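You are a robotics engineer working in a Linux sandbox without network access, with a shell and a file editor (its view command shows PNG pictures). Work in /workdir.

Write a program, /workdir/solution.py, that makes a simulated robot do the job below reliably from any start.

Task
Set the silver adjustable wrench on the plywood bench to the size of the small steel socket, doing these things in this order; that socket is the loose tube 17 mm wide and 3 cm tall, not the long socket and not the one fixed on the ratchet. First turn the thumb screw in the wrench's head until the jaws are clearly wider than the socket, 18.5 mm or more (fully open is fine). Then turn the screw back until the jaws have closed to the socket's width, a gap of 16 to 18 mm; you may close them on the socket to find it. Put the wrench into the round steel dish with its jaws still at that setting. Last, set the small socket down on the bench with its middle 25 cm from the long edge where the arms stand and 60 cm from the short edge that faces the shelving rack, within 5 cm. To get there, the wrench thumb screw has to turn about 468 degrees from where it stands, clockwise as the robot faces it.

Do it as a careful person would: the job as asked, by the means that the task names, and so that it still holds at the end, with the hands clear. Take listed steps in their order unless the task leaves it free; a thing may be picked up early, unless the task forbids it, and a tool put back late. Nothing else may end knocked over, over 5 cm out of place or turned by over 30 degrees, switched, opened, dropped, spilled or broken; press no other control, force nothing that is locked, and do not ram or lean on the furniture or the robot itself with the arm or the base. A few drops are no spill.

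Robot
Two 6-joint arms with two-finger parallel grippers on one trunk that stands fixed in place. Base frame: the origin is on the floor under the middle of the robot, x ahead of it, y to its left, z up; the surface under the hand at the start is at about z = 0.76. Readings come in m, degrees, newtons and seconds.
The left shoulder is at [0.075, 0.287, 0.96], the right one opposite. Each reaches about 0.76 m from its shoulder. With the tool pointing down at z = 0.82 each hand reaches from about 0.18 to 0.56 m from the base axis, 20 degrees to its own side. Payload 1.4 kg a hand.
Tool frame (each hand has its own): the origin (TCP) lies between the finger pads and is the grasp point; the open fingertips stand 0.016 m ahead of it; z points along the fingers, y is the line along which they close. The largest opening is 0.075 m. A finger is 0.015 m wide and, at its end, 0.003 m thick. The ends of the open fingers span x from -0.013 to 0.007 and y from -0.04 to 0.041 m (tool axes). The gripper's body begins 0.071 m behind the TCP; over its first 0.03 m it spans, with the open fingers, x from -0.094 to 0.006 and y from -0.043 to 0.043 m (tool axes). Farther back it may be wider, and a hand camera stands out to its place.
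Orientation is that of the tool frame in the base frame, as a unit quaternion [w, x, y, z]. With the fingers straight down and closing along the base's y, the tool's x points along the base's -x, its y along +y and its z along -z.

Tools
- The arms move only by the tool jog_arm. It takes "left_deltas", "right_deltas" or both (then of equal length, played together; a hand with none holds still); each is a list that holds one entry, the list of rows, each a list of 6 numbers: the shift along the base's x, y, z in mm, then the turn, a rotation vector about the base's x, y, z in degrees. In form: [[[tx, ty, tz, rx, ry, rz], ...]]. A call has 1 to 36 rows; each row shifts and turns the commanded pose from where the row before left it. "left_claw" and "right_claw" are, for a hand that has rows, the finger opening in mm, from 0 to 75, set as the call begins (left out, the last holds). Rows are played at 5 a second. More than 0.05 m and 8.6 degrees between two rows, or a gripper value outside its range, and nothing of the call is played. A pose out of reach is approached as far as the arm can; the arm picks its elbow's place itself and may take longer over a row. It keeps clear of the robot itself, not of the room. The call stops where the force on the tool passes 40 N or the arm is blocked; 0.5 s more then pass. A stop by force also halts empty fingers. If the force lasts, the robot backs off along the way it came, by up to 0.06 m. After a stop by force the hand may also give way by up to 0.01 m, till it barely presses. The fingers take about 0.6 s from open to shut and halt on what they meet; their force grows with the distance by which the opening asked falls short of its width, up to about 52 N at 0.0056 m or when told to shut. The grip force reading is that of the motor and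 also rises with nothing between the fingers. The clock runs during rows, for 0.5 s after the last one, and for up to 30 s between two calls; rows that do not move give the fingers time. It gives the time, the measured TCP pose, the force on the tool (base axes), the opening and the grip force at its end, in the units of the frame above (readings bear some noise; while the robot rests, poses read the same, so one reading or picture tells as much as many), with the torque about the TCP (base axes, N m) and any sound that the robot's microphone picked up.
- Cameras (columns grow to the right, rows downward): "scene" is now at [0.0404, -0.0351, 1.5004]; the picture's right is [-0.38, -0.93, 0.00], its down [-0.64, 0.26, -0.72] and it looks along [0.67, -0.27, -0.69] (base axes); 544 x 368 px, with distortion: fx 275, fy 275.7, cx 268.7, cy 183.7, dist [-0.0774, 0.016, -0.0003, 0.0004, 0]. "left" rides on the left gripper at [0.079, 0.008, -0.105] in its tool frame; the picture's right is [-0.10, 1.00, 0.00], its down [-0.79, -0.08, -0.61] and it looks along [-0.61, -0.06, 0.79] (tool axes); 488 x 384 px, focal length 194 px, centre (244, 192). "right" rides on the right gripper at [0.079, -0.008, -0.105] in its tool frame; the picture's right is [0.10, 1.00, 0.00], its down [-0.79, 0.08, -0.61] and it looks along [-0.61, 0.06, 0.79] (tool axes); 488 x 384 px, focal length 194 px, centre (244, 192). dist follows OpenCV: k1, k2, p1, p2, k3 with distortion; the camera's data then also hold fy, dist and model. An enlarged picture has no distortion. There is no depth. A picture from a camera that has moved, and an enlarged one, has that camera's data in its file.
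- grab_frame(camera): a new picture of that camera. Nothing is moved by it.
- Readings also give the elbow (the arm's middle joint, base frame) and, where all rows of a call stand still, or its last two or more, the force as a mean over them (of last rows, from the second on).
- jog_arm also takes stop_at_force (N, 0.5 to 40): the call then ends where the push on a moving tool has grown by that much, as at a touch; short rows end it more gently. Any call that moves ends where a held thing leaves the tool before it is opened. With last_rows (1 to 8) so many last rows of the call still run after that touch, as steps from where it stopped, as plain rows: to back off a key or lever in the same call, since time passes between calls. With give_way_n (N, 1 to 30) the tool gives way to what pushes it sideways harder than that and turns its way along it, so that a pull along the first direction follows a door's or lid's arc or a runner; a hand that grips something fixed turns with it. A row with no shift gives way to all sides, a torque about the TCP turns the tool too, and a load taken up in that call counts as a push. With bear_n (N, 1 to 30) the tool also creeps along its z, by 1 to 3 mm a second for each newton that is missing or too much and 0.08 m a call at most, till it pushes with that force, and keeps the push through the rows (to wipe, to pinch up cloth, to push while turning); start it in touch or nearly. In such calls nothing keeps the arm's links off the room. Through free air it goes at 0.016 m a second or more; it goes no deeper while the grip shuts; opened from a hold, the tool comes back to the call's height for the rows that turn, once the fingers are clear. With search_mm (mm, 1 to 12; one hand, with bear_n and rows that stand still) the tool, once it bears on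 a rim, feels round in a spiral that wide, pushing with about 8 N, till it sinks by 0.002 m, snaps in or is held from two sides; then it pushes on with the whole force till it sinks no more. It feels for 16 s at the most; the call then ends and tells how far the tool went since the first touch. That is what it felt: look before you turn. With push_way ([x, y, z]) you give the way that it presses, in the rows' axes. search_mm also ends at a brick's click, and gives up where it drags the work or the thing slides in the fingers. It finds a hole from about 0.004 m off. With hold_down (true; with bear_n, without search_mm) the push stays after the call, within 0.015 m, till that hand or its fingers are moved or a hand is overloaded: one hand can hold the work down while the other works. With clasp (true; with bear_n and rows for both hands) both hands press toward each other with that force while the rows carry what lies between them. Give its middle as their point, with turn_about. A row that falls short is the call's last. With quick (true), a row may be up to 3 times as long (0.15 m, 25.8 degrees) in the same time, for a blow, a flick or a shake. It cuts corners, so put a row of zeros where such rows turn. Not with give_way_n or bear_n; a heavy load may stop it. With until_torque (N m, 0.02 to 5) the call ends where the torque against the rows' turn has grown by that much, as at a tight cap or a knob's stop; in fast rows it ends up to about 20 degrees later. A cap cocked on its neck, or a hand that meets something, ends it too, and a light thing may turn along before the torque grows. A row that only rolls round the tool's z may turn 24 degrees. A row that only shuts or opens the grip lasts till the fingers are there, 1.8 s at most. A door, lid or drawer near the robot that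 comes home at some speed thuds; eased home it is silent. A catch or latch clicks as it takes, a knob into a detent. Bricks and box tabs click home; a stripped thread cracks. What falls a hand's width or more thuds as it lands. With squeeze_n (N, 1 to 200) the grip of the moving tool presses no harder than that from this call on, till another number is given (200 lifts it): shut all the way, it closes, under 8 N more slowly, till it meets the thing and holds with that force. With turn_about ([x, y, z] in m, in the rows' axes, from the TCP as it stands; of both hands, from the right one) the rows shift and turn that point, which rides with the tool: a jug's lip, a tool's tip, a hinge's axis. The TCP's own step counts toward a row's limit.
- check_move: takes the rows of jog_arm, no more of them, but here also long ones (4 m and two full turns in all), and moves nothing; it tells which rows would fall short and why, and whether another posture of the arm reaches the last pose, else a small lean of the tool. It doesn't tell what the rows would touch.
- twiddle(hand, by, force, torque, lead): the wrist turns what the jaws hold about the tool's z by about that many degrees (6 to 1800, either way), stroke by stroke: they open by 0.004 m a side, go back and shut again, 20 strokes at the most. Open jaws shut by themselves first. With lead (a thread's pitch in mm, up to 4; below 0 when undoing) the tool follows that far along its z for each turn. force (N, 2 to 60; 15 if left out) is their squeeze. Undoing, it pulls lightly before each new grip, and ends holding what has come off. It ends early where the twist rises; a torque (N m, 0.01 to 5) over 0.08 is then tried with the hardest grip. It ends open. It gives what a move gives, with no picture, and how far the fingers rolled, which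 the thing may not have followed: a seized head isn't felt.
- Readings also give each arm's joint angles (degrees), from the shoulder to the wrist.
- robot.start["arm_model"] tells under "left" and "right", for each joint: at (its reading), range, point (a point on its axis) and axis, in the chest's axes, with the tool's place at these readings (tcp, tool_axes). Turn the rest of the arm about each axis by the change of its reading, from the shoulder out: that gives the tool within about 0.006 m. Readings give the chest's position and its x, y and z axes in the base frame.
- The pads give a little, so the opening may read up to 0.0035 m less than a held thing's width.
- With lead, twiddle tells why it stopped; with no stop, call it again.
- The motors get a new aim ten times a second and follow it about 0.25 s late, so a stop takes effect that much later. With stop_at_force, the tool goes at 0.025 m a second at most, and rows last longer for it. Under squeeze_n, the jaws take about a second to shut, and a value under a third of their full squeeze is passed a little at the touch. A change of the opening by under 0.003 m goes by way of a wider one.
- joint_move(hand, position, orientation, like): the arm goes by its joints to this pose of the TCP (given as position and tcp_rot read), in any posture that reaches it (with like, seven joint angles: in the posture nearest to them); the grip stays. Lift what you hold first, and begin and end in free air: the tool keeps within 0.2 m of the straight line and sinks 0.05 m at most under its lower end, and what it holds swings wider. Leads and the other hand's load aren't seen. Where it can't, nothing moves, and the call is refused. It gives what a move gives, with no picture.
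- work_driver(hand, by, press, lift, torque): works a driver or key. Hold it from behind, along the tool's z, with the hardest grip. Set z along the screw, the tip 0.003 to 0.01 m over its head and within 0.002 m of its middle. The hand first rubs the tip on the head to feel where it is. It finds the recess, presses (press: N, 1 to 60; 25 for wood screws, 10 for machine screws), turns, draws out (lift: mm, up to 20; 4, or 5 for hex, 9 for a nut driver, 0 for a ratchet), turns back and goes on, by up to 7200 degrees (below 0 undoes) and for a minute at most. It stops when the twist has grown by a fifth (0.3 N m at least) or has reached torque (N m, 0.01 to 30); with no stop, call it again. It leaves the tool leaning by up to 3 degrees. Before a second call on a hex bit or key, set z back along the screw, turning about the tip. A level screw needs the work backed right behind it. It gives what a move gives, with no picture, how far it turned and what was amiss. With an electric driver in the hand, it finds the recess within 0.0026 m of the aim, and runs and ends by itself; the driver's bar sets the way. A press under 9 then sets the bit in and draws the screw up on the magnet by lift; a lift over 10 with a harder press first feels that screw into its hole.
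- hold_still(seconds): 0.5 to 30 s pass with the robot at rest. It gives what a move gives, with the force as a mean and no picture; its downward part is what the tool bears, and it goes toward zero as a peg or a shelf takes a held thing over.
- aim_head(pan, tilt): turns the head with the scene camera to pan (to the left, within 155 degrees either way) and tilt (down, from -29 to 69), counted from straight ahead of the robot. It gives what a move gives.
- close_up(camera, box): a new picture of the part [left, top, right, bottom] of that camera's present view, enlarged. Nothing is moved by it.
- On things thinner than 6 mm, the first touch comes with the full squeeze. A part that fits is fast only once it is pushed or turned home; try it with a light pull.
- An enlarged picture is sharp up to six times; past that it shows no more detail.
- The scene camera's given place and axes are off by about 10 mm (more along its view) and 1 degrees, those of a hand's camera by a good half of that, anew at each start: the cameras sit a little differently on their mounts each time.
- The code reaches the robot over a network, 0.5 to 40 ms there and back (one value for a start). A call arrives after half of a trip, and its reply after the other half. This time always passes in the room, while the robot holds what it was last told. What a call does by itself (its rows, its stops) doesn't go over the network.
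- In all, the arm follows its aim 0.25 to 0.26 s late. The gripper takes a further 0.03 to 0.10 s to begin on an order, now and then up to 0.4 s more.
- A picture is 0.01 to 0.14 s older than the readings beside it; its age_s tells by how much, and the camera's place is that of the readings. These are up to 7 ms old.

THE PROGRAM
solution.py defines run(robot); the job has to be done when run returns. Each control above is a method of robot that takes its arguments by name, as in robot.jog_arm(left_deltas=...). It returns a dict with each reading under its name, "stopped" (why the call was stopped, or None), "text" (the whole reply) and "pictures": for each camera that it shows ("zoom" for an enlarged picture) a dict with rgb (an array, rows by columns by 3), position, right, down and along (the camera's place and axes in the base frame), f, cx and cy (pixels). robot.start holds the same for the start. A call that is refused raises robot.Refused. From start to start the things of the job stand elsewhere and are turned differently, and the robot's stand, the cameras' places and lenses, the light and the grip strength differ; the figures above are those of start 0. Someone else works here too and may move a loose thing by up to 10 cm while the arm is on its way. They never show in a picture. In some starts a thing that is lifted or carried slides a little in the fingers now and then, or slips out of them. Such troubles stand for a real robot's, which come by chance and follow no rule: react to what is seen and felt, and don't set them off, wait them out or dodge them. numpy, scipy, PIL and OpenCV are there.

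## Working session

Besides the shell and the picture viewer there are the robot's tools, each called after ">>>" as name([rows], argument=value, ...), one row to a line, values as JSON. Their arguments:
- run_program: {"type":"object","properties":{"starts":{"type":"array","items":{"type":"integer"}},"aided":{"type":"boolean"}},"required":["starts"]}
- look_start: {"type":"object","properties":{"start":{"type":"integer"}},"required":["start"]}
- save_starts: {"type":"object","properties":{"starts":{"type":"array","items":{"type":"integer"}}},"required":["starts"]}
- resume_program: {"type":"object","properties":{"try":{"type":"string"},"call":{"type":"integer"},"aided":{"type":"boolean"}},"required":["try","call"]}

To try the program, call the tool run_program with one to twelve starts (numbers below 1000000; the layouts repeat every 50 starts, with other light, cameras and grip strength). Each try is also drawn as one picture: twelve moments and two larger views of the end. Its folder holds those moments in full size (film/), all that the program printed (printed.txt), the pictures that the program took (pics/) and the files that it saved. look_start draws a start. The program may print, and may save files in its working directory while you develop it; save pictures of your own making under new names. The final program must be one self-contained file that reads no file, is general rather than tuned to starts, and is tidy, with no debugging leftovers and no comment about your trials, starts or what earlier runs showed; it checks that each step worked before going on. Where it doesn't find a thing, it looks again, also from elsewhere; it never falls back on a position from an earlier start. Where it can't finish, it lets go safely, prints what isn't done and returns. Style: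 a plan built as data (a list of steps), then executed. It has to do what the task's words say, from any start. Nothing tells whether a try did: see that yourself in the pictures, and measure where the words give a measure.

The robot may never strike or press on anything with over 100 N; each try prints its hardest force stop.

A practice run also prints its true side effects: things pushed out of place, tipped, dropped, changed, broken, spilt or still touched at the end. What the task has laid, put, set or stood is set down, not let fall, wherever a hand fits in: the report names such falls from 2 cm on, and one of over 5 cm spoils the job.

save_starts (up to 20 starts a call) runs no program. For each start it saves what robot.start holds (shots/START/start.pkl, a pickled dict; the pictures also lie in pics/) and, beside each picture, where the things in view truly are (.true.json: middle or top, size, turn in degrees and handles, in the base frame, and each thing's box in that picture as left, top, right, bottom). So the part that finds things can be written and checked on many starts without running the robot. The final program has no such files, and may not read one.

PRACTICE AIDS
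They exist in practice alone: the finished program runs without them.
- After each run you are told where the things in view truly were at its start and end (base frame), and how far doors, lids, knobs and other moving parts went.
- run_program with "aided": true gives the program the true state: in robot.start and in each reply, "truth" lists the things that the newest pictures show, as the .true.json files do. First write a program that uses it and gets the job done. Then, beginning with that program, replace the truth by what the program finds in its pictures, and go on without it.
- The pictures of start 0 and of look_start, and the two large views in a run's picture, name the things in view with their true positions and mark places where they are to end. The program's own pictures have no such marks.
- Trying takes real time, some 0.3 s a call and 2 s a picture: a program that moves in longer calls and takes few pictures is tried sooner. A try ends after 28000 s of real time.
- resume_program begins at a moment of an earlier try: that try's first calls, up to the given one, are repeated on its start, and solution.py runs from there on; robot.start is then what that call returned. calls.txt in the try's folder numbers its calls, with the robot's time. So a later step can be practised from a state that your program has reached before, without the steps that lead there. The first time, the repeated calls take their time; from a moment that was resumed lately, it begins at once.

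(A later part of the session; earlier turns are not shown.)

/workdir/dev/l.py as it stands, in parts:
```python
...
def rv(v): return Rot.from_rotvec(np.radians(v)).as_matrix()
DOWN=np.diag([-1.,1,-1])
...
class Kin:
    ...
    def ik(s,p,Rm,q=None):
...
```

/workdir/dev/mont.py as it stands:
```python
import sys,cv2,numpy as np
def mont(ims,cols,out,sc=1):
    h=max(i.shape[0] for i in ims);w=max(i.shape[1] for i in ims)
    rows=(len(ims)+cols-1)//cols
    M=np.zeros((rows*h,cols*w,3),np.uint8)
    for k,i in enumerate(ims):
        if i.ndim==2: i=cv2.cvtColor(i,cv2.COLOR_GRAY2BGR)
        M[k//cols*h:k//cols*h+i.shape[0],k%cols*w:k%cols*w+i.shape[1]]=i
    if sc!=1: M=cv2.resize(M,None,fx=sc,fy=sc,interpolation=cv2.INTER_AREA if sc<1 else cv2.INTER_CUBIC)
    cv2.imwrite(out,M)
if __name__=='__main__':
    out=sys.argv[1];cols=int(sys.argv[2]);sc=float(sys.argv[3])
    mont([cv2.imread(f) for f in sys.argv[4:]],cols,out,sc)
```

View /workdir/dev/m.png

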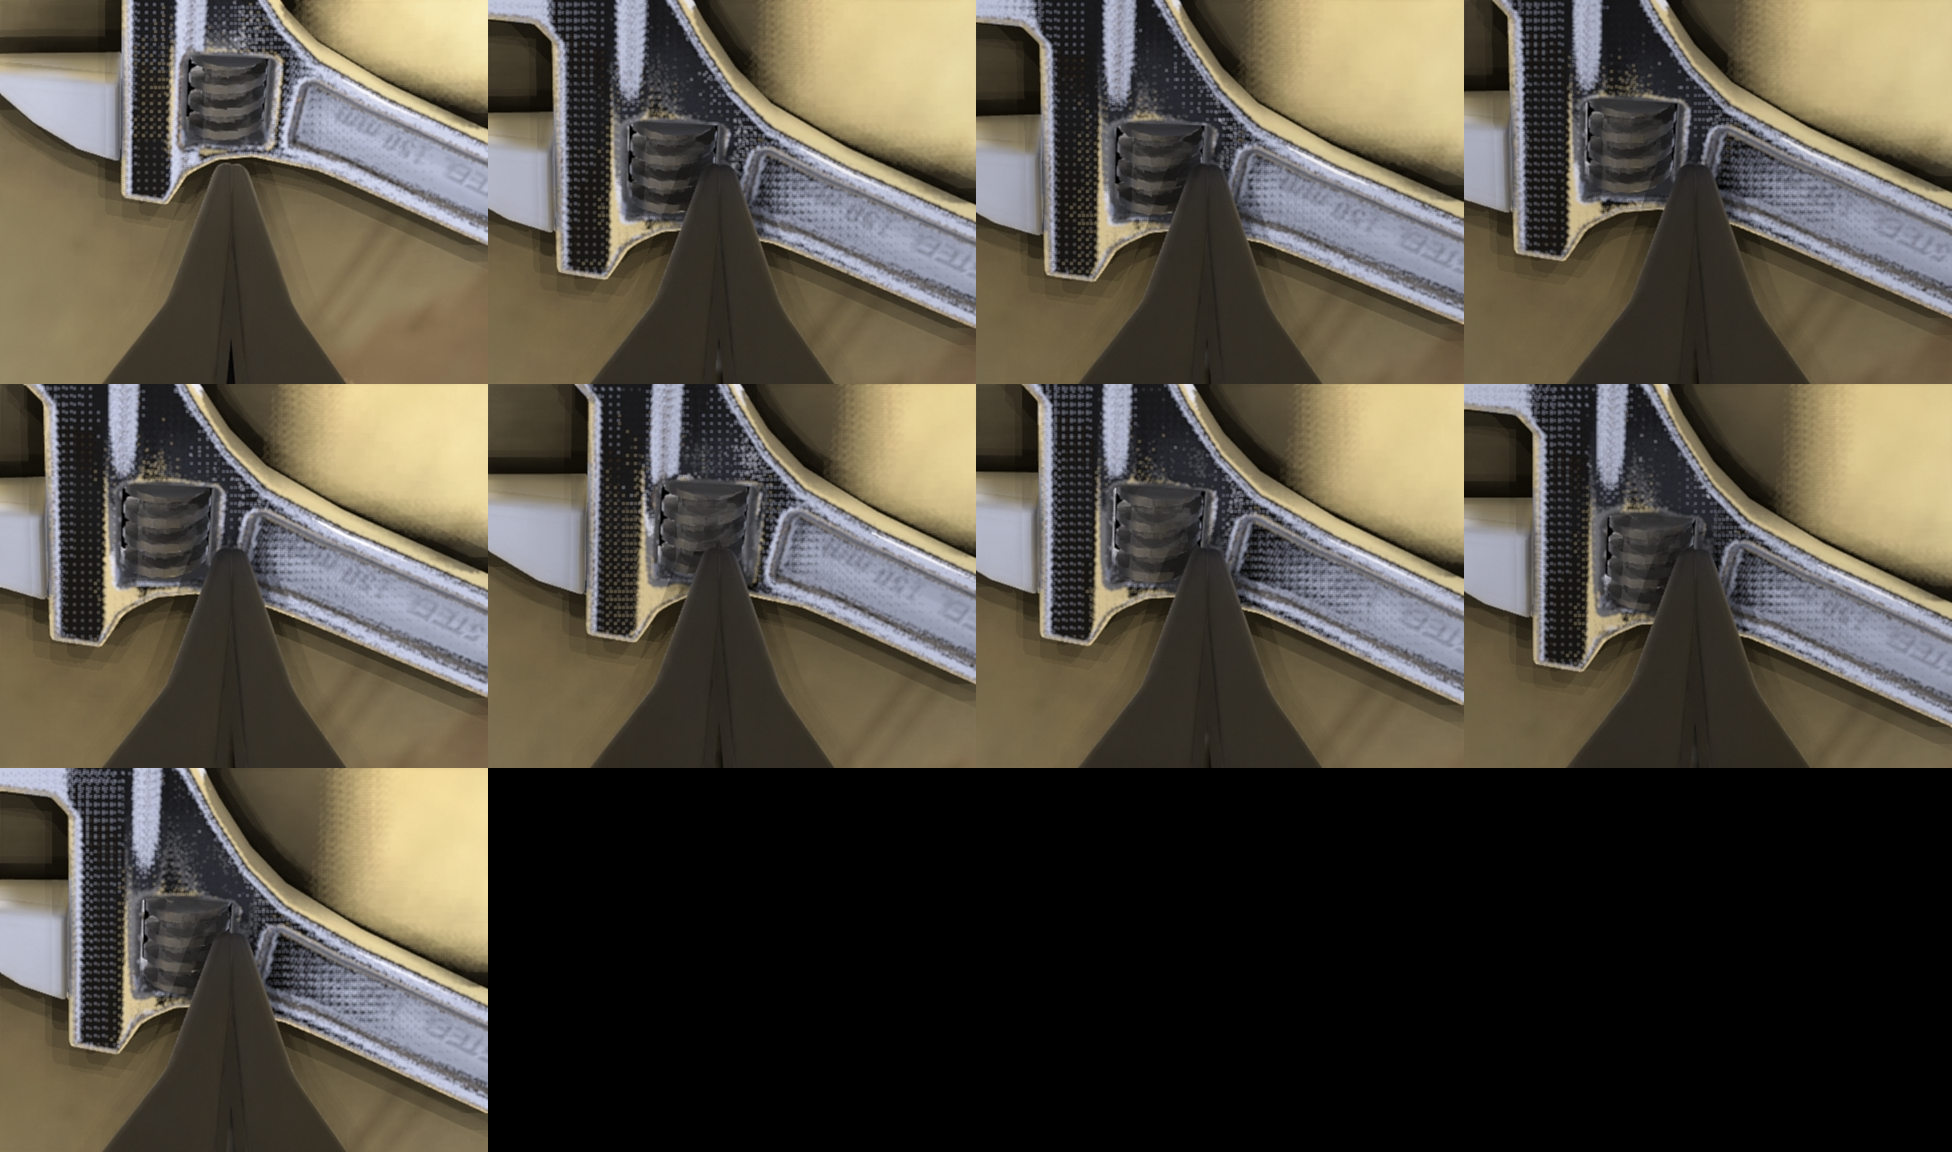

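```bash
cd /workdir; cat > dev/truths.py <<'E'
import json,glob,os
def truths():
    out={}
    for s in sorted(int(x) for x in os.listdir('/workdir/shots')):
        T={}
        for f in glob.glob(f'/workdir/shots/{s}/pics/*.true.json'):
            for t in json.load(open(f))['things']: T[t['name']]=t
        if T: out[s]=T
    return out
E
cat > dev/t2.py <<'E'
exec(open('dev/l.py').read()); exec(open('dev/truths.py').read())
st=pickle.load(open('shots/4/start.pkl','rb'))
K={h:Kin(st,h) for h in('left','right')}
def ori(a,t,s=0): return rv([0,0,a-180])@rv([s,0,0])@rv([0,-t,0])@DOWN
def ok(h,p,Rm):
    b=K[h].pt[0]; az=np.degrees(np.arctan2(p[1]-b[1],p[0]-b[0]))*(1 if h=='right' else -1)
    q,m=K[h].ik(np.array(p),Rm,np.array([az,55,70,50,90,0.]))
    return m>3 and q[2]>22
for s,T in truths().items():
    w=T['adjustable wrench'];u=np.array([np.cos(np.radians(w['yaw'])),np.sin(np.radians(w['yaw'])),0])
    res=[]
    for h in K:
        best=None
        for off in (0.012,-0.02):
          for a in (0,180):
            for t in (0,10,-10,20,-20,30,-25):
                for sd in (0,5,-5,10,-10,15,-15):
                    c=abs(t)/10+abs(sd)/2.5+abs(off-0.012)*60
                    if best and c>=best[0]: continue
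                    p=np.array(w['centre'])+u*off; p[2]=0.776
                    if ok(h,p,ori(w['yaw']+a,t,sd)) and ok(h,p+[0,0,0.03],ori(w['yaw']+a,t,sd)): best=(c,off,a,t,sd)
        res.append(best and best[1:])
    g=np.array(T['plywood bench top']['top'])+rv([0,0,T['plywood bench top']['yaw']+90])@[0.02,0.16,0.02]
    def tl(h,p):
        b=K[h].pt[0]; az=np.degrees(np.arctan2(p[1]-b[1],p[0]-b[0]))
        for t in range(0,50,5):
            if ok(h,p,ori(az+180,t)): return t
    S=np.array(T['small 7/16 inch socket']['centre'])+[0,0,0.007];D=np.array(T['steel parts dish']['centre'])+[0,0,0.04]
    print(s,w['centre'][:2],w['yaw'],res,'sock',tl('left',S),tl('right',S),'goal',tl('left',g),tl('right',g),'dish',tl('left',D),tl('right',D))
E
time python3 dev/t2.py
```

```text
0 [0.545, 0.012] -82.0 [(0.012, 180, 30, 0), (0.012, 180, -25, 0)] sock 40 0 goal 10 None dish None 25
1 [0.425, 0.044] -17.0 [(0.012, 180, 0, 0), (0.012, 0, -10, 0)] sock 30 15 goal 0 40 dish None 20
2 [0.428, 0.102] -67.0 [(0.012, 180, 0, 0), (0.012, 180, 0, 0)] sock 0 0 goal 10 None dish 45 15
3 [0.517, 0.086] -134.0 [(0.012, 0, 0, 0), (0.012, 0, 30, 0)] sock 30 0 goal 10 None dish None 25
4 [0.426, 0.029] -92.0 [(0.012, 180, 0, 0), (0.012, 0, 0, 0)] sock 0 0 goal 0 45 dish 40 0
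5 [0.622, 0.029] -72.0 [(-0.02, 180, 30, 10), None] sock 20 15 goal 10 None dish 35 0
6 [0.554, 0.152] -74.0 [(0.012, 180, 10, 0), None] sock 5 0 goal 10 None dish 45 5
7 [0.475, 0.031] -98.0 [(0.012, 0, 0, 0), (0.012, 0, 10, 0)] sock 0 0 goal 0 None dish 30 0
8 [0.393, -0.025] -56.0 [(0.012, 180, 0, 0), (0.012, 0, 0, 0)] sock 15 5 goal 0 35 dish 40 0
9 [0.586, 0.056] -85.0 [(0.012, 0, -25, 0), (0.012, 180, -20, 15)] sock 20 0 goal 10 None dish None 25
10 [0.455, -0.022] -137.0 [(0.012, 0, 0, 0), (0.012, 0, 0, 0)] sock 20 0 goal 15 45 dish None 10
11 [0.459, 0.155] -126.0 [(0.012, 0, 0, 0), (0.012, 0, 30, 0)] sock 0 0 goal 0 None dish 30 0
12 [0.441, 0.134] -103.0 [(0.012, 0, 0, 0), (0.012, 0, 30, 0)] sock 0 0 goal 0 None dish 20 0
13 [0.413, 0.007] -74.0 [(0.012, 180, 0, 0), (0.012, 0, 0, 0)] sock 0 0 goal 0 25 dish None 0
14 [0.432, 0.031] -69.0 [(0.012, 180, 0, 0), (0.012, 0, 0, 0)] sock 0 0 goal 0 35 dish 30 0
15 [0.367, -0.034] -65.0 [(0.012, 180, 0, 0), (0.012, 0, 0, 0)] sock 40 15 goal 0 45 dish None 0
16 [0.476, 0.131] -147.0 [(0.012, 0, 0, 0), (0.012, 0, 30, 0)] sock 10 10 goal 0 None dish 45 15
17 [0.517, 0.14] -69.0 [(0.012, 180, 0, 0), None] sock 0 0 goal 0 None dish None 15
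19 [0.375, 0.107] -110.0 [(0.012, 0, 0, 0), (0.012, 0, 10, 0)] sock 0 0 goal 0 35 dish 15 0
20 [0.408, 0.163] -109.0 [(0.012, 0, 0, 0), (0.012, 0, 30, 0)] sock 15 30 goal 10 None dish 40 25
21 [0.568, 0.062] -63.0 [(0.012, 180, 30, 0), None] sock 0 5 goal 10 None dish 10 0
22 [0.455, 0.079] -45.0 [(0.012, 180, 0, 0), (0.012, 0, 0, -5)] sock 5 0 goal 0 None dish 35 0
23 [0.294, 0.052] -97.0 [(0.012, 180, 0, 0), (0.012, 0, 0, 0)] sock 5 0 goal 5 35 dish 40 0
24 [0.399, 0.038] -48.0 [(0.012, 180, 0, 0), (0.012, 0, 0, 0)] sock 15 15 goal 0 45 dish None 10
25 [0.36, 0.044] -65.0 [(0.012, 180, 0, 0), (0.012, 0, 0, 0)] sock 20 0 goal 0 35 dish None 0
26 [0.375, 0.039] -163.0 [(0.012, 0, 0, 0), (0.012, 0, 0, 0)] sock 15 5 goal 0 35 dish 45 0
27 [0.468, 0.104] -90.0 [(0.012, 0, 0, 0), (0.012, 0, 30, 0)] sock 5 0 goal 0 35 dish 45 0
28 [0.447, 0.033] -84.0 [(0.012, 180, 0, 0), (0.012, 0, 10, 0)] sock 15 15 goal 0 45 dish 45 0
29 [0.375, -0.017] -90.0 [(0.012, 180, 0, 0), (0.012, 0, 0, 0)] sock 0 0 goal 0 25 dish None 0
30 [0.481, 0.166] -76.0 [(0.012, 180, 0, 0), (0.012, 0, 30, -15)] sock 0 5 goal 0 None dish 25 0
31 [0.532, -0.008] -107.0 [(0.012, 0, -10, -5), (0.012, 0, 20, 0)] sock 0 0 goal 0 45 dish None 5
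32 [0.452, 0.109] -126.0 [(0.012, 0, 0, 0), (0.012, 0, 20, 0)] sock 0 0 goal 0 45 dish 20 0
33 [0.477, 0.077] -151.0 [(0.012, 0, 0, 0), (0.012, 0, 20, 0)] sock 15 5 goal 10 None dish 45 20
34 [0.338, 0.038] -143.0 [(0.012, 0, 0, 0), (0.012, 0, 0, 0)] sock 0 0 goal 0 35 dish 40 0
35 [0.412, 0.073] -173.0 [(0.012, 0, 0, 0), (0.012, 0, 10, 0)] sock 0 0 goal 10 None dish 40 0
36 [0.47, 0.047] -80.0 [(0.012, 180, 0, 0), (0.012, 180, 0, 0)] sock 5 0 goal 0 45 dish None 0
37 [0.48, 0.128] -106.0 [(0.012, 0, 0, 0), (0.012, 0, 30, 0)] sock 20 30 goal 10 None dish None 15
38 [0.376, 0.107] -46.0 [(0.012, 180, 0, 0), (0.012, 0, 0, 0)] sock 0 0 goal 0 45 dish 40 0
39 [0.47, 0.052] -66.0 [(0.012, 180, 0, 0), (0.012, 180, 0, 0)] sock 10 0 goal 10 None dish None 20
40 [0.295, 0.019] -92.0 [(0.012, 180, 0, 0), (0.012, 0, 0, 0)] sock 0 0 goal 0 35 dish 40 0
41 [0.41, 0.101] -159.0 [(0.012, 0, 0, 0), (0.012, 0, 10, 0)] sock 5 0 goal 0 35 dish 35 0
42 [0.5, -0.045] -90.0 [(0.012, 180, 30, 0), (0.012, 0, 0, 0)] sock 0 0 goal 5 35 dish None 0
43 [0.521, 0.061] -133.0 [(0.012, 180, 0, 0), (0.012, 0, 30, 0)] sock 30 10 goal 0 45 dish 5 0
44 [0.343, 0.085] -92.0 [(0.012, 180, 0, 0), (0.012, 0, 0, 0)] sock 10 0 goal 0 45 dish 30 0
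45 [0.357, 0.053] -116.0 [(0.012, 0, 0, 0), (0.012, 0, 0, 0)] sock 10 0 goal 5 35 dish 45 5
46 [0.566, -0.005] -74.0 [(-0.02, 180, 30, 0), (0.012, 180, 0, 15)] sock 5 0 goal 0 45 dish None 10
47 [0.473, 0.121] -74.0 [(0.012, 180, 0, 0), (0.012, 180, -25, 0)] sock 0 0 goal 0 45 dish 45 20
48 [0.491, -0.081] -74.0 [(0.012, 180, 30, 0), (0.012, 0, 0, 0)] sock 5 0 goal 5 35 dish None 0
49 [0.53, 0.09] -142.0 [(0.012, 180, 0, 0), (0.012, 0, 30, 0)] sock 20 5 goal 25 None dish 45 0
68 [0.365, 0.042] -123.0 [(0.012, 0, 0, 0), (0.012, 0, 0, 0)] sock 20 15 goal 0 45 dish 25 0
real	0m41.251s
user	0m41.238s
sys	0m0.076s
```

```bash
cd /workdir; cat > dev/base0.py <<'E'
import numpy as np, cv2, pickle
from scipy.spatial.transform import Rotation
np.set_printoptions(precision=4,suppress=True,linewidth=200)
UP=np.array([0.,0,1])
def turn(v): return cv2.Rodrigues(np.radians(np.asarray(v,float)))[0]
def rotvec(R): return np.degrees(Rotation.from_matrix(R).as_rotvec())
def heading(a): return np.array([np.cos(np.radians(a)),np.sin(np.radians(a)),0.])
def bearing(v): return float(np.degrees(np.arctan2(v[1],v[0])))
def tool_axes(yaw,pitch=0,lean=0):
    return turn([0,0,yaw-180])@turn([lean,0,0])@turn([0,-pitch,0])@np.diag([-1.,1,-1])
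J=[0,1,3,4,5,6]
class Arm:
    def __init__(s,rig,side):
        s.rig=rig;s.side=side
        st=rig.robot.start; m=rig.model[side]
        s.at=np.array(m['at'])[J]; s.ax=np.array(m['axis'])[J]; s.ax/=np.linalg.norm(s.ax,axis=1)[:,None]
        s.pt=np.array(m['point'])[J]+st['chest position']; s.rng=np.array(m['range'])[J]
        s.p0=np.array(m['tcp'])+st['chest position']; s.R0=Rotation.from_matrix(np.array(m['tool_axes']).T).as_matrix()
        s.base=s.pt[0]
        s.cmd=s.pose()
    def read(s,k): return s.rig.state[s.side+'_'+k]
    def pose(s):
        w,x,y,z=s.read('tcp_rot')
        return np.array(s.read('position')),Rotation.from_quat([x,y,z,w]).as_matrix()
    def joints(s): return np.array(s.read('joint angles'))[J]
    def forward(s,q):
        R=np.eye(3);t=np.zeros(3);A=[];P=[]
        for a,p,d in zip(s.ax,s.pt,q-s.at):
            A.append(R@a);P.append(R@p+t)
            Q=turn(a*d); t=t+R@(p-Q@p);R=R@Q
        p=R@s.p0+t;A=np.array(A)
        return p,R@s.R0,np.vstack([np.cross(A,p-np.array(P)).T,A.T])
    def solve(s,p,R,q=None,margin=3,elbow=22):
        if q is None:
            az=bearing(p-s.base); sg=s.ax[0][2]
            roll=(bearing(R[:,0])-az)%360-180
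            q=np.array([az*sg,45,80,55,90,roll*s.ax[5][2]])
        for i in range(30):
            P,Q,Jm=s.forward(q)
            e=np.r_[p-P,cv2.Rodrigues(R@Q.T)[0].ravel()]
            if np.abs(e).max()<2e-5:
                ok=np.minimum(q-s.rng[:,0],s.rng[:,1]-q).min()>=margin and q[2]>=elbow
                return q if ok else None
            d=np.degrees(np.linalg.solve(Jm.T@Jm+1e-5*np.eye(6),Jm.T@e))
            q=q+d*min(1,25/np.abs(d).max())
        return None
    def play(s,poses,claw=None,**k):
        rows=[]
        for p,R in poses:
            rows.append([float(x) for x in np.r_[(p-s.cmd[0])*1000,rotvec(R@s.cmd[1].T)]]); s.cmd=(np.array(p),R)
        if claw is not None: k[s.side+'_claw']=claw
        for i in range(0,len(rows),36):
            s.rig.state=s.rig.robot.jog_arm(**{s.side+'_deltas':[rows[i:i+36]]},**k)
            s.rig.extra()
    def path(s,p,R,step,start=None):
        p0,R0=start or s.cmd; w=rotvec(R@R0.T)
        n=int(max(1,np.ceil(np.linalg.norm(p-p0)/step),np.ceil(np.linalg.norm(w)/7)))
        return [(p0+(p-p0)*t,turn(w*t)@R0) for t in np.arange(1,n+1)/n]
    def line(s,p,R=None,step=0.02,claw=None,rest=0,**k):
        R=s.cmd[1] if R is None else R
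        s.play(s.path(np.array(p),R,step)+[(np.array(p),R)]*rest,claw,**k)
    def travel(s,p,R,claw=None):
        p=np.array(p,float)
        q0=s.solve(*s.cmd,s.joints(),-5,0);q0=s.joints() if q0 is None else q0
        q1=s.solve(p,R,margin=0,elbow=5)
        poses=[];z0=s.cmd[0][2];last=s.cmd
        for t in np.linspace(0,1,121)[1:]:
            P,Q,_=s.forward(q0+(q1-q0)*t); P[2]=max(P[2],min(z0,p[2]))
            if np.linalg.norm(P-last[0])>0.028 or np.linalg.norm(rotvec(Q@last[1].T))>6: last=(P,Q);poses.append(last)
        s.play(poses+[(p,R)],claw)
    def settle(s,p,tol=0.0015,n=4):
        for i in range(n):
            e=p-s.pose()[0]
            if np.abs(e).max()<tol: break
            s.line(s.cmd[0]+e*0.8,step=0.004)
class Rig:
    def __init__(s,robot,model=None):
        s.robot=robot;s.state=robot.start;s.model=model or robot.start['arm_model']
        s.left=Arm(s,'left');s.right=Arm(s,'right');s.log=[]
    def extra(s):
        if s.state['stopped']: print('   STOPPED',s.state['stopped'])
        for l in s.state['text'].split('\n'):
            if not l.startswith(('clock','left_','right_','chest','head','left joints','right joints')): print('   >>',l)
    def shot(s,cam,tag,box=None):
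        o=s.robot.grab_frame(camera=cam) if box is None else s.robot.close_up(camera=cam,box=[int(round(x)) for x in box])
        pic=o['pictures'][cam if box is None else 'zoom']
        s.log.append(dict(tag=tag,cam=cam,pic=pic,truth=o.get('truth'),state={k:v for k,v in s.state.items() if k not in('pictures','truth','text','arm_model')}))
        return pic
def proj(pic,P):
    d=np.array(P)-pic['position']
    z=d@pic['along']
    x=d@pic['right']/z;y=d@pic['down']/z
    if 'dist' in pic:
        k=pic['dist'];r2=x*x+y*y;g=1+k[0]*r2+k[1]*r2*r2;x=x*g;y=y*g
    return np.stack([pic['cx']+pic['f']*x,pic['cy']+pic.get('fy',pic['f'])*y],-1)
E
cp dev/base0.py solution.py; cat >> solution.py <<'E'
def box(c,w,cam):
    W,H=(544,368) if cam=='scene' else (488,384)
    h=w*H/W; c=[min(max(c[0],w),W-w),min(max(c[1],h),H-h)]
    return [c[0]-w,c[1]-h,c[0]+w,c[1]+h]
def run(robot):
    g=Rig(robot)
    try: collect(robot,g)
    finally: pickle.dump(g.log,open('log.pkl','wb'))
def collect(robot,g):
    T={t['name']:t for t in robot.start['truth']}
    g.left.travel([0.17,0.47,1.0],tool_axes(180+55))
    g.right.travel([0.17,-0.47,1.0],tool_axes(180-55))
    for a in (g.left,g.right):
        g.shot(a.side,'fopen',box((244,175),75,a.side))
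        a.line(a.cmd[0],claw=0,rest=4); g.shot(a.side,'fshut',box((244,175),75,a.side))
    for pan,tilt in ((45,52),(-40,52),(0,58)):
        g.state=robot.aim_head(pan=pan,tilt=tilt); full=g.shot('scene','bench')
    for t in g.log[-1]['truth']: T[t['name']]=t
    for P in ((0.35,0.12),(0.35,-0.2),(0.6,0.12),(0.6,-0.2),(0.9,0.35)):
        g.shot('scene','tile',box(proj(full,[*P,0.76]),90,'scene'))
    w=T['adjustable wrench'];W=np.array(w['centre']);u=heading(w['yaw'])
    S=np.array(T['small 7/16 inch socket']['centre']);D=np.array(T['steel parts dish']['centre'])
    def visit(arms,P,opts,hs,tag,claw,zooms):
        for yaw,pitch in opts:
            for a in arms:
                R=tool_axes(yaw if yaw is not None else bearing(P-a.base)+180,pitch)
                if all(a.solve(P+UP*h,R) is not None for h in hs):
                    a.travel(P+UP*hs[0],R,claw=claw)
                    for h,zs in zip(hs,zooms):
                        a.line(P+UP*h); a.settle(P+UP*h,0.003,2)
                        for z in zs: g.shot(a.side,tag+str(int(h*1000)),box((244,170),z,a.side) if z else None)
                    a.line(P+UP*hs[0])
                    return a
    def park(a):
        if a: s=1 if a.side=='left' else -1; a.travel([0.17,0.47*s,1.0],tool_axes(180+55*s))
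    P=W+0.012*u;P[2]=0.776
    park(visit((g.right,g.left),P,[(w['yaw']+k,t) for t in (0,15,30) for k in (0,180)],(0.07,0.025),'grasp',75,((0,130),(130,))))
    P=W+turn([0,0,w['yaw']])@[0.039,0.001,0];P[2]=0.786
    park(visit((g.right,g.left),P,[(w['yaw']-65,t) for t in (0,10,20)],(0.06,0.014),'stroke',0,((),(55,130))))
    P=S.copy();P[2]=0.781
    park(visit((g.right,g.left),P,[(None,t) for t in (0,15,30)],(0.08,0.04),'socket',75,((0,100),(60,))))
    P=D.copy();P[2]=0.80
    visit((g.right,),P,[(None,t) for t in (0,15,30,40)],(0.08,),'dish',75,((0,),))
E
```

```text
(no output)
```

>>> run_program(starts=[0,1,2,3,104,107,110,113,122,126,131,135], aided=true)

```text
start 0: the program ran to its end; ended at 37 s after 35 calls; force stops 0; side effects: none; picture: runs/011_start0/film.png
truly, at the start (base frame, m): adjustable wrench middle [0.545, 0.012, 0.765], turned -82.0 degrees; steel parts dish middle [0.634, -0.208, 0.781], turned 155.0 degrees; small 7/16 inch socket middle [0.479, -0.196, 0.774], turned -81.0 degrees; plywood bench top top [0.55, 0.01, 0.76], turned -90.0 degrees; wrench sliding jaw middle [0.565, -0.043, 0.766], slid to 0.0157 (shut 0.0, open 0.022)
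truly, at the end (base frame, m): adjustable wrench middle [0.545, 0.012, 0.765], turned -82.0 degrees; steel parts dish middle [0.634, -0.208, 0.781], turned 155.0 degrees; small 7/16 inch socket middle [0.479, -0.196, 0.774], turned -81.0 degrees; plywood bench top top [0.55, 0.01, 0.76], turned -90.0 degrees; wrench sliding jaw middle [0.565, -0.043, 0.766], slid to 0.0157 (shut 0.0, open 0.022); hose quick connector middle [0.954, -0.175, 0.777], turned -11.0 degrees; hose connector release collar middle [0.957, -0.162, 0.777], slid to -0.0 (shut 0.0, open 0.004); red supply valve lever middle [0.984, -0.26, 0.891], turned to 0.0 degrees (shut 0.0, open 90.0); green water hose middle [0.884, -0.518, 0.785]; blue bleed cock middle [0.999, -0.43, 0.885], turned to 0.0 degrees (shut 0.0, open 90.0)
truly, parts that move: wrench sliding jaw slides from 0 (shut) to 22 (open) mm: 15.7 at the start, 15.7 to 15.7 on the way, 15.7 at the end; wrench thumb screw turns from 0 (shut) to 2276 (open) degrees: 1657.1 at the start, 1657.1 to 1657.1 on the way, 1657.1 at the end; hose connector release collar slides from 0 (shut) to 4 (open) mm: -0 at the start, -0 to -0 on the way, -0 at the end; red supply valve lever turns from 0 (shut) to 90 (open) degrees: 0 at the start, 0 to 0 on the way, 0 at the end; blue bleed cock turns from 0 (shut) to 90 (open) degrees: 0 at the start, 0 to 0 on the way, 0 at the end

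start 1: the program ran to its end; ended at 68 s after 54 calls; force stops 0; side effects: none; picture: runs/011_start1/film.png
truly, at the start (base frame, m): adjustable wrench middle [0.425, 0.044, 0.765], turned -17.0 degrees; steel parts dish middle [0.593, -0.192, 0.781], turned 61.0 degrees; small 7/16 inch socket middle [0.546, -0.075, 0.774], turned 24.0 degrees; plywood bench top top [0.559, 0.078, 0.76], turned -45.0 degrees
truly, at the end (base frame, m): wrench thumb screw middle [0.462, 0.033, 0.765], turned to 1657.1 degrees (shut 0.0, open 2276.0); adjustable wrench middle [0.425, 0.044, 0.765], turned -17.0 degrees; steel parts dish middle [0.593, -0.192, 0.781], turned 61.0 degrees; small 7/16 inch socket middle [0.546, -0.075, 0.774], turned 24.0 degrees; plywood bench top top [0.559, 0.078, 0.76], turned -45.0 degrees; wrench sliding jaw middle [0.483, 0.038, 0.766], slid to 0.0157 (shut 0.0, open 0.022); short 5/8 inch socket middle [0.484, 0.636, 0.802], turned -45.0 degrees; deep 9/16 inch socket middle [0.53, 0.603, 0.792], turned -33.0 degrees; ratchet wrench middle [0.49, 0.705, 0.771], turned 85.0 degrees
truly, parts that move: wrench thumb screw turns from 0 (shut) to 2276 (open) degrees: 1657.1 at the start, 1657.1 to 1657.1 on the way, 1657.1 at the end; wrench sliding jaw slides from 0 (shut) to 22 (open) mm: 15.7 at the start, 15.7 to 15.7 on the way, 15.7 at the end

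start 2: the program ran to its end; ended at 64 s after 52 calls; force stops 0; side effects: none; picture: runs/011_start2/film.png
truly, at the start (base frame, m): adjustable wrench middle [0.428, 0.102, 0.765], turned -67.0 degrees; steel parts dish middle [0.556, -0.135, 0.781], turned -144.0 degrees; small 7/16 inch socket middle [0.372, -0.047, 0.774], turned 49.0 degrees; plywood bench top top [0.55, 0.06, 0.76], turned -90.0 degrees
truly, at the end (base frame, m): wrench thumb screw middle [0.444, 0.067, 0.765], turned to 1657.1 degrees (shut 0.0, open 2276.0); adjustable wrench middle [0.428, 0.102, 0.765], turned -67.0 degrees; steel parts dish middle [0.556, -0.135, 0.781], turned -144.0 degrees; small 7/16 inch socket middle [0.372, -0.047, 0.774], turned 49.0 degrees; plywood bench top top [0.55, 0.06, 0.76], turned -90.0 degrees; wrench sliding jaw middle [0.461, 0.054, 0.766], slid to 0.0157 (shut 0.0, open 0.022); hose quick connector middle [0.954, -0.125, 0.777], turned -11.0 degrees; hose connector release collar middle [0.957, -0.111, 0.777], slid to -0.0 (shut 0.0, open 0.004); red supply valve lever middle [0.984, -0.21, 0.891], turned to 0.0 degrees (shut 0.0, open 90.0)
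truly, parts that move: wrench thumb screw turns from 0 (shut) to 2276 (open) degrees: 1657.1 at the start, 1657.1 to 1657.1 on the way, 1657.1 at the end; wrench sliding jaw slides from 0 (shut) to 22 (open) mm: 15.7 at the start, 15.7 to 15.7 on the way, 15.7 at the end; hose connector release collar slides from 0 (shut) to 4 (open) mm: -0 at the start, -0 to -0 on the way, -0 at the end; red supply valve lever turns from 0 (shut) to 90 (open) degrees: 0 at the start, 0 to 0 on the way, 0 at the end

start 3: the program ran to its end; ended at 67 s after 55 calls; force stops 0; side effects: none; picture: runs/011_start3/film.png
truly, at the start (base frame, m): adjustable wrench middle [0.517, 0.086, 0.765], turned -134.0 degrees; steel parts dish middle [0.624, -0.176, 0.781], turned 150.0 degrees; small 7/16 inch socket middle [0.482, -0.144, 0.774], turned -88.0 degrees; plywood bench top top [0.55, 0.06, 0.76], turned -90.0 degrees; wrench sliding jaw middle [0.485, 0.037, 0.766], slid to 0.0157 (shut 0.0, open 0.022)
truly, at the end (base frame, m): wrench thumb screw middle [0.49, 0.057, 0.765], turned to 1657.1 degrees (shut 0.0, open 2276.0); adjustable wrench middle [0.517, 0.086, 0.765], turned -134.0 degrees; steel parts dish middle [0.624, -0.176, 0.781], turned 150.0 degrees; small 7/16 inch socket middle [0.482, -0.144, 0.774], turned -88.0 degrees; plywood bench top top [0.55, 0.06, 0.76], turned -90.0 degrees; wrench sliding jaw middle [0.485, 0.037, 0.766], slid to 0.0157 (shut 0.0, open 0.022); hose quick connector middle [0.954, -0.125, 0.777], turned -11.0 degrees; hose connector release collar middle [0.957, -0.112, 0.777], slid to -0.0 (shut 0.0, open 0.004); red supply valve lever middle [0.984, -0.21, 0.891], turned to 0.0 degrees (shut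 0.0, open 90.0); green water hose middle [0.884, -0.468, 0.785]; blue bleed cock middle [0.999, -0.38, 0.885], turned to 0.0 degrees (shut 0.0, open 90.0)
truly, parts that move: wrench sliding jaw slides from 0 (shut) to 22 (open) mm: 15.7 at the start, 15.7 to 15.7 on the way, 15.7 at the end; wrench thumb screw turns from 0 (shut) to 2276 (open) degrees: 1657.1 at the start, 1657.1 to 1657.1 on the way, 1657.1 at the end; hose connector release collar slides from 0 (shut) to 4 (open) mm: -0 at the start, -0 to -0 on the way, -0 at the end; red supply valve lever turns from 0 (shut) to 90 (open) degrees: 0 at the start, 0 to 0 on the way, 0 at the end; blue bleed cock turns from 0 (shut) to 90 (open) degrees: 0 at the start, 0 to 0 on the way, 0 at the end

start 104: the program ran to its end; ended at 70 s after 55 calls; force stops 0; side effects: none; picture: runs/011_start104/film.png
truly, at the start (base frame, m): adjustable wrench middle [0.426, 0.029, 0.765], turned -92.0 degrees; steel parts dish middle [0.48, -0.184, 0.781], turned 29.0 degrees; small 7/16 inch socket middle [0.37, 0.01, 0.774], turned -84.0 degrees; plywood bench top top [0.45, 0.06, 0.76], turned -90.0 degrees; wrench sliding jaw middle [0.435, -0.028, 0.766], slid to 0.0157 (shut 0.0, open 0.022)
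truly, at the end (base frame, m): wrench thumb screw middle [0.425, -0.01, 0.765], turned to 1657.1 degrees (shut 0.0, open 2276.0); adjustable wrench middle [0.426, 0.029, 0.765], turned -92.0 degrees; steel parts dish middle [0.48, -0.184, 0.781], turned 29.0 degrees; small 7/16 inch socket middle [0.37, 0.01, 0.774], turned -84.0 degrees; plywood bench top top [0.45, 0.06, 0.76], turned -90.0 degrees; wrench sliding jaw middle [0.435, -0.028, 0.766], slid to 0.0157 (shut 0.0, open 0.022); hose quick connector middle [0.854, -0.125, 0.777], turned -11.0 degrees; hose connector release collar middle [0.857, -0.112, 0.777], slid to -0.0 (shut 0.0, open 0.004); red supply valve lever middle [0.884, -0.21, 0.891], turned to 0.0 degrees (shut 0.0, open 90.0); green water hose middle [0.784, -0.468, 0.785]
truly, parts that move: wrench sliding jaw slides from 0 (shut) to 22 (open) mm: 15.7 at the start, 15.7 to 15.7 on the way, 15.7 at the end; wrench thumb screw turns from 0 (shut) to 2276 (open) degrees: 1657.1 at the start, 1657.1 to 1657.1 on the way, 1657.1 at the end; hose connector release collar slides from 0 (shut) to 4 (open) mm: -0 at the start, -0 to -0 on the way, -0 at the end; red supply valve lever turns from 0 (shut) to 90 (open) degrees: 0 at the start, 0 to 0 on the way, 0 at the end

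start 107: the program ran to its end; ended at 66 s after 51 calls; force stops 0; side effects: none; picture: runs/011_start107/film.png
truly, at the start (base frame, m): adjustable wrench middle [0.475, 0.031, 0.765], turned -98.0 degrees; steel parts dish middle [0.438, -0.16, 0.781], turned -157.0 degrees; small 7/16 inch socket middle [0.312, -0.021, 0.774], turned -128.0 degrees; plywood bench top top [0.5, 0.06, 0.76], turned -90.0 degrees
truly, at the end (base frame, m): wrench thumb screw middle [0.471, -0.007, 0.765], turned to 1657.1 degrees (shut 0.0, open 2276.0); adjustable wrench middle [0.475, 0.031, 0.765], turned -98.0 degrees; steel parts dish middle [0.438, -0.16, 0.781], turned -157.0 degrees; small 7/16 inch socket middle [0.312, -0.021, 0.774], turned -128.0 degrees; plywood bench top top [0.5, 0.06, 0.76], turned -90.0 degrees; wrench sliding jaw middle [0.479, -0.027, 0.766], slid to 0.0157 (shut 0.0, open 0.022)
truly, parts that move: wrench thumb screw turns from 0 (shut) to 2276 (open) degrees: 1657.1 at the start, 1657.1 to 1657.1 on the way, 1657.1 at the end; wrench sliding jaw slides from 0 (shut) to 22 (open) mm: 15.7 at the start, 15.7 to 15.7 on the way, 15.7 at the end; hose connector release collar slides from 0 (shut) to 4 (open) mm: -0 at the start, -0 to -0 on the way, -0 at the end

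start 110: the program ran to its end; ended at 62 s after 51 calls; force stops 0; side effects: none; picture: runs/011_start110/film.png
truly, at the start (base frame, m): adjustable wrench middle [0.455, -0.022, 0.765], turned -137.0 degrees; steel parts dish middle [0.577, -0.229, 0.781], turned -78.0 degrees; small 7/16 inch socket middle [0.358, -0.165, 0.774], turned -146.0 degrees; plywood bench top top [0.55, -0.04, 0.76], turned -90.0 degrees; wrench sliding jaw middle [0.421, -0.07, 0.766], slid to 0.0157 (shut 0.0, open 0.022)
truly, at the end (base frame, m): adjustable wrench middle [0.455, -0.022, 0.765], turned -137.0 degrees; steel parts dish middle [0.577, -0.229, 0.781], turned -78.0 degrees; small 7/16 inch socket middle [0.358, -0.165, 0.774], turned -146.0 degrees; plywood bench top top [0.55, -0.04, 0.76], turned -90.0 degrees; wrench sliding jaw middle [0.421, -0.07, 0.766], slid to 0.0157 (shut 0.0, open 0.022); hose quick connector middle [0.954, -0.225, 0.777], turned -11.0 degrees; hose connector release collar middle [0.957, -0.212, 0.777], slid to -0.0 (shut 0.0, open 0.004); red supply valve lever middle [0.984, -0.31, 0.891], turned to 0.0 degrees (shut 0.0, open 90.0)
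truly, parts that move: wrench sliding jaw slides from 0 (shut) to 22 (open) mm: 15.7 at the start, 15.7 to 15.7 on the way, 15.7 at the end; wrench thumb screw turns from 0 (shut) to 2276 (open) degrees: 1657.1 at the start, 1657.1 to 1657.1 on the way, 1657.1 at the end; hose connector release collar slides from 0 (shut) to 4 (open) mm: -0 at the start, -0 to -0 on the way, -0 at the end; red supply valve lever turns from 0 (shut) to 90 (open) degrees: 0 at the start, 0 to 0 on the way, 0 at the end

start 113: the program ran to its end; ended at 64 s after 53 calls; force stops 0; side effects: none; picture: runs/011_start113/film.png
truly, at the start (base frame, m): adjustable wrench middle [0.413, 0.007, 0.765], turned -74.0 degrees; steel parts dish middle [0.451, -0.278, 0.781], turned -118.0 degrees; small 7/16 inch socket middle [0.241, -0.075, 0.774], turned -144.0 degrees; plywood bench top top [0.45, -0.04, 0.76], turned -90.0 degrees
truly, at the end (base frame, m): wrench thumb screw middle [0.425, -0.03, 0.765], turned to 1657.1 degrees (shut 0.0, open 2276.0); adjustable wrench middle [0.413, 0.007, 0.765], turned -74.0 degrees; steel parts dish middle [0.451, -0.278, 0.781], turned -118.0 degrees; small 7/16 inch socket middle [0.241, -0.075, 0.774], turned -144.0 degrees; plywood bench top top [0.45, -0.04, 0.76], turned -90.0 degrees; wrench sliding jaw middle [0.441, -0.044, 0.766], slid to 0.0157 (shut 0.0, open 0.022); hose quick connector middle [0.854, -0.225, 0.777], turned -11.0 degrees; hose connector release collar middle [0.857, -0.212, 0.777], slid to -0.0 (shut 0.0, open 0.004); red supply valve lever middle [0.884, -0.31, 0.891], turned to 0.0 degrees (shut 0.0, open 90.0)
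truly, parts that move: wrench thumb screw turns from 0 (shut) to 2276 (open) degrees: 1657.1 at the start, 1657.1 to 1657.1 on the way, 1657.1 at the end; wrench sliding jaw slides from 0 (shut) to 22 (open) mm: 15.7 at the start, 15.7 to 15.7 on the way, 15.7 at the end; hose connector release collar slides from 0 (shut) to 4 (open) mm: -0 at the start, -0 to -0 on the way, -0 at the end; red supply valve lever turns from 0 (shut) to 90 (open) degrees: 0 at the start, 0 to 0 on the way, 0 at the end

start 122: the program ran to its end; ended at 63 s after 53 calls; force stops 0; side effects: none; picture: runs/011_start122/film.png
truly, at the start (base frame, m): adjustable wrench middle [0.455, 0.079, 0.765], turned -45.0 degrees; steel parts dish middle [0.458, -0.186, 0.781], turned -73.0 degrees; small 7/16 inch socket middle [0.334, -0.119, 0.774], turned 74.0 degrees; plywood bench top top [0.5, 0.06, 0.76], turned -90.0 degrees
truly, at the end (base frame, m): wrench thumb screw middle [0.483, 0.052, 0.765], turned to 1657.1 degrees (shut 0.0, open 2276.0); adjustable wrench middle [0.455, 0.079, 0.765], turned -45.0 degrees; steel parts dish middle [0.405, -0.214, 0.781], turned -72.0 degrees; small 7/16 inch socket middle [0.334, -0.119, 0.774], turned 74.0 degrees; plywood bench top top [0.5, 0.06, 0.76], turned -90.0 degrees; wrench sliding jaw middle [0.504, 0.047, 0.766], slid to 0.0157 (shut 0.0, open 0.022)
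truly, parts that move: wrench thumb screw turns from 0 (shut) to 2276 (open) degrees: 1657.1 at the start, 1657.1 to 1657.1 on the way, 1657.1 at the end; wrench sliding jaw slides from 0 (shut) to 22 (open) mm: 15.7 at the start, 15.7 to 15.7 on the way, 15.7 at the end

start 126: the program ran to its end; ended at 67 s after 53 calls; force stops 0; side effects: none; picture: runs/011_start126/film.png
truly, at the start (base frame, m): wrench thumb screw middle [0.338, 0.027, 0.765], turned to 1657.1 degrees (shut 0.0, open 2276.0); adjustable wrench middle [0.375, 0.039, 0.765], turned -163.0 degrees; steel parts dish middle [0.475, -0.217, 0.781], turned 89.0 degrees; small 7/16 inch socket middle [0.482, -0.026, 0.774], turned -142.0 degrees; plywood bench top top [0.45, 0.01, 0.76], turned -90.0 degrees; wrench sliding jaw middle [0.323, 0.011, 0.766], slid to 0.0157 (shut 0.0, open 0.022)
truly, at the end (base frame, m): wrench thumb screw middle [0.338, 0.027, 0.765], turned to 1657.1 degrees (shut 0.0, open 2276.0); adjustable wrench middle [0.375, 0.039, 0.765], turned -163.0 degrees; steel parts dish middle [0.475, -0.217, 0.781], turned 89.0 degrees; small 7/16 inch socket middle [0.482, -0.026, 0.774], turned -142.0 degrees; plywood bench top top [0.45, 0.01, 0.76], turned -90.0 degrees; wrench sliding jaw middle [0.323, 0.011, 0.766], slid to 0.0157 (shut 0.0, open 0.022); hose quick connector middle [0.854, -0.175, 0.777], turned -11.0 degrees; hose connector release collar middle [0.857, -0.162, 0.777], slid to -0.0 (shut 0.0, open 0.004); red supply valve lever middle [0.884, -0.26, 0.891], turned to 0.0 degrees (shut 0.0, open 90.0); green water hose middle [0.784, -0.518, 0.785]
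truly, parts that move: wrench thumb screw turns from 0 (shut) to 2276 (open) degrees: 1657.1 at the start, 1657.1 to 1657.1 on the way, 1657.1 at the end; wrench sliding jaw slides from 0 (shut) to 22 (open) mm: 15.7 at the start, 15.7 to 15.7 on the way, 15.7 at the end; hose connector release collar slides from 0 (shut) to 4 (open) mm: -0 at the start, -0 to -0 on the way, -0 at the end; red supply valve lever turns from 0 (shut) to 90 (open) degrees: 0 at the start, 0 to 0 on the way, 0 at the end

start 131: the program ran to its end; ended at 65 s after 53 calls; force stops 0; side effects: none; picture: runs/011_start131/film.png
truly, at the start (base frame, m): adjustable wrench middle [0.532, -0.008, 0.765], turned -107.0 degrees; steel parts dish middle [0.553, -0.234, 0.781], turned -147.0 degrees; small 7/16 inch socket middle [0.305, -0.099, 0.774], turned -86.0 degrees; plywood bench top top [0.5, 0.01, 0.76], turned -90.0 degrees; wrench sliding jaw middle [0.527, -0.066, 0.766], slid to 0.0157 (shut 0.0, open 0.022)
truly, at the end (base frame, m): wrench thumb screw middle [0.522, -0.046, 0.765], turned to 1657.1 degrees (shut 0.0, open 2276.0); adjustable wrench middle [0.532, -0.008, 0.765], turned -107.0 degrees; steel parts dish middle [0.553, -0.234, 0.781], turned -147.0 degrees; small 7/16 inch socket middle [0.305, -0.099, 0.774], turned -86.0 degrees; plywood bench top top [0.5, 0.01, 0.76], turned -90.0 degrees; wrench sliding jaw middle [0.527, -0.066, 0.766], slid to 0.0157 (shut 0.0, open 0.022); hose quick connector middle [0.904, -0.175, 0.777], turned -11.0 degrees; hose connector release collar middle [0.907, -0.162, 0.777], slid to -0.0 (shut 0.0, open 0.004); red supply valve lever middle [0.934, -0.26, 0.891], turned to 0.0 degrees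 (shut 0.0, open 90.0); green water hose middle [0.834, -0.518, 0.785]; blue bleed cock middle [0.949, -0.43, 0.885], turned to 0.0 degrees (shut 0.0, open 90.0)
truly, parts that move: wrench sliding jaw slides from 0 (shut) to 22 (open) mm: 15.7 at the start, 15.7 to 15.7 on the way, 15.7 at the end; wrench thumb screw turns from 0 (shut) to 2276 (open) degrees: 1657.1 at the start, 1657.1 to 1657.1 on the way, 1657.1 at the end; hose connector release collar slides from 0 (shut) to 4 (open) mm: -0 at the start, -0 to -0 on the way, -0 at the end; red supply valve lever turns from 0 (shut) to 90 (open) degrees: 0 at the start, 0 to 0 on the way, 0 at the end; blue bleed cock turns from 0 (shut) to 90 (open) degrees: 0 at the start, 0 to 0 on the way, 0 at the end

start 135: the program ran to its end; ended at 64 s after 52 calls; force stops 0; side effects: none; picture: runs/011_start135/film.png
truly, at the start (base frame, m): adjustable wrench middle [0.412, 0.072, 0.765], turned -173.0 degrees; steel parts dish middle [0.447, -0.204, 0.781], turned -60.0 degrees; small 7/16 inch socket middle [0.368, -0.019, 0.774], turned -93.0 degrees; plywood bench top top [0.55, 0.06, 0.76], turned -90.0 degrees; wrench sliding jaw middle [0.357, 0.054, 0.766], slid to 0.0157 (shut 0.0, open 0.022)
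truly, at the end (base frame, m): wrench thumb screw middle [0.373, 0.066, 0.765], turned to 1657.1 degrees (shut 0.0, open 2276.0); adjustable wrench middle [0.412, 0.072, 0.765], turned -173.0 degrees; steel parts dish middle [0.447, -0.204, 0.781], turned -60.0 degrees; small 7/16 inch socket middle [0.368, -0.019, 0.774], turned -93.0 degrees; plywood bench top top [0.55, 0.06, 0.76], turned -90.0 degrees; wrench sliding jaw middle [0.357, 0.054, 0.766], slid to 0.0157 (shut 0.0, open 0.022)
truly, parts that move: wrench sliding jaw slides from 0 (shut) to 22 (open) mm: 15.7 at the start, 15.7 to 15.7 on the way, 15.7 at the end; wrench thumb screw turns from 0 (shut) to 2276 (open) degrees: 1657.1 at the start, 1657.1 to 1657.1 on the way, 1657.1 at the end
```

```bash
cd /workdir; ls runs/011_start1; cat runs/011_*/printed.txt | sort | uniq -c; cat > dev/data.py <<'E'
import pickle,glob,cv2,numpy as np,sys
sys.path.insert(0,'/workdir/dev')
from mont import mont
def logs(pat):
    for f in sorted(glob.glob(f'/workdir/runs/{pat}/**/log.pkl',recursive=True)):
        yield int(f.split('start')[1].split('/')[0]),pickle.load(open(f,'rb'))
def bgr(e): return np.ascontiguousarray(e['pic']['rgb'][...,::-1])
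def lab(im,t):
    im=im.copy(); cv2.putText(im,str(t),(5,20),0,0.6,(0,0,255),2); return im
E
python3 - <<'E'
import sys; sys.path.insert(0,'dev')
from data import *
L=dict(logs('011*'))
ims=[]
for s in (0,1,113): ims+=[lab(bgr(e),s) for e in L[s] if e['tag']=='bench']
ims+=[bgr(e) for e in L[0] if e['tag']=='tile'][1:4]
mont(ims,3,'dev/m.png')
ims=[lab(bgr([e for e in L[s] if e['tag']=='stroke14'][0]),s) for s in L if any(e['tag']=='stroke14' for e in L[s])]
mont(ims,4,'dev/m2.png')
E
```

```text
calls.txt
film
film.png
log.pkl
pics
printed.txt
solution.py
```

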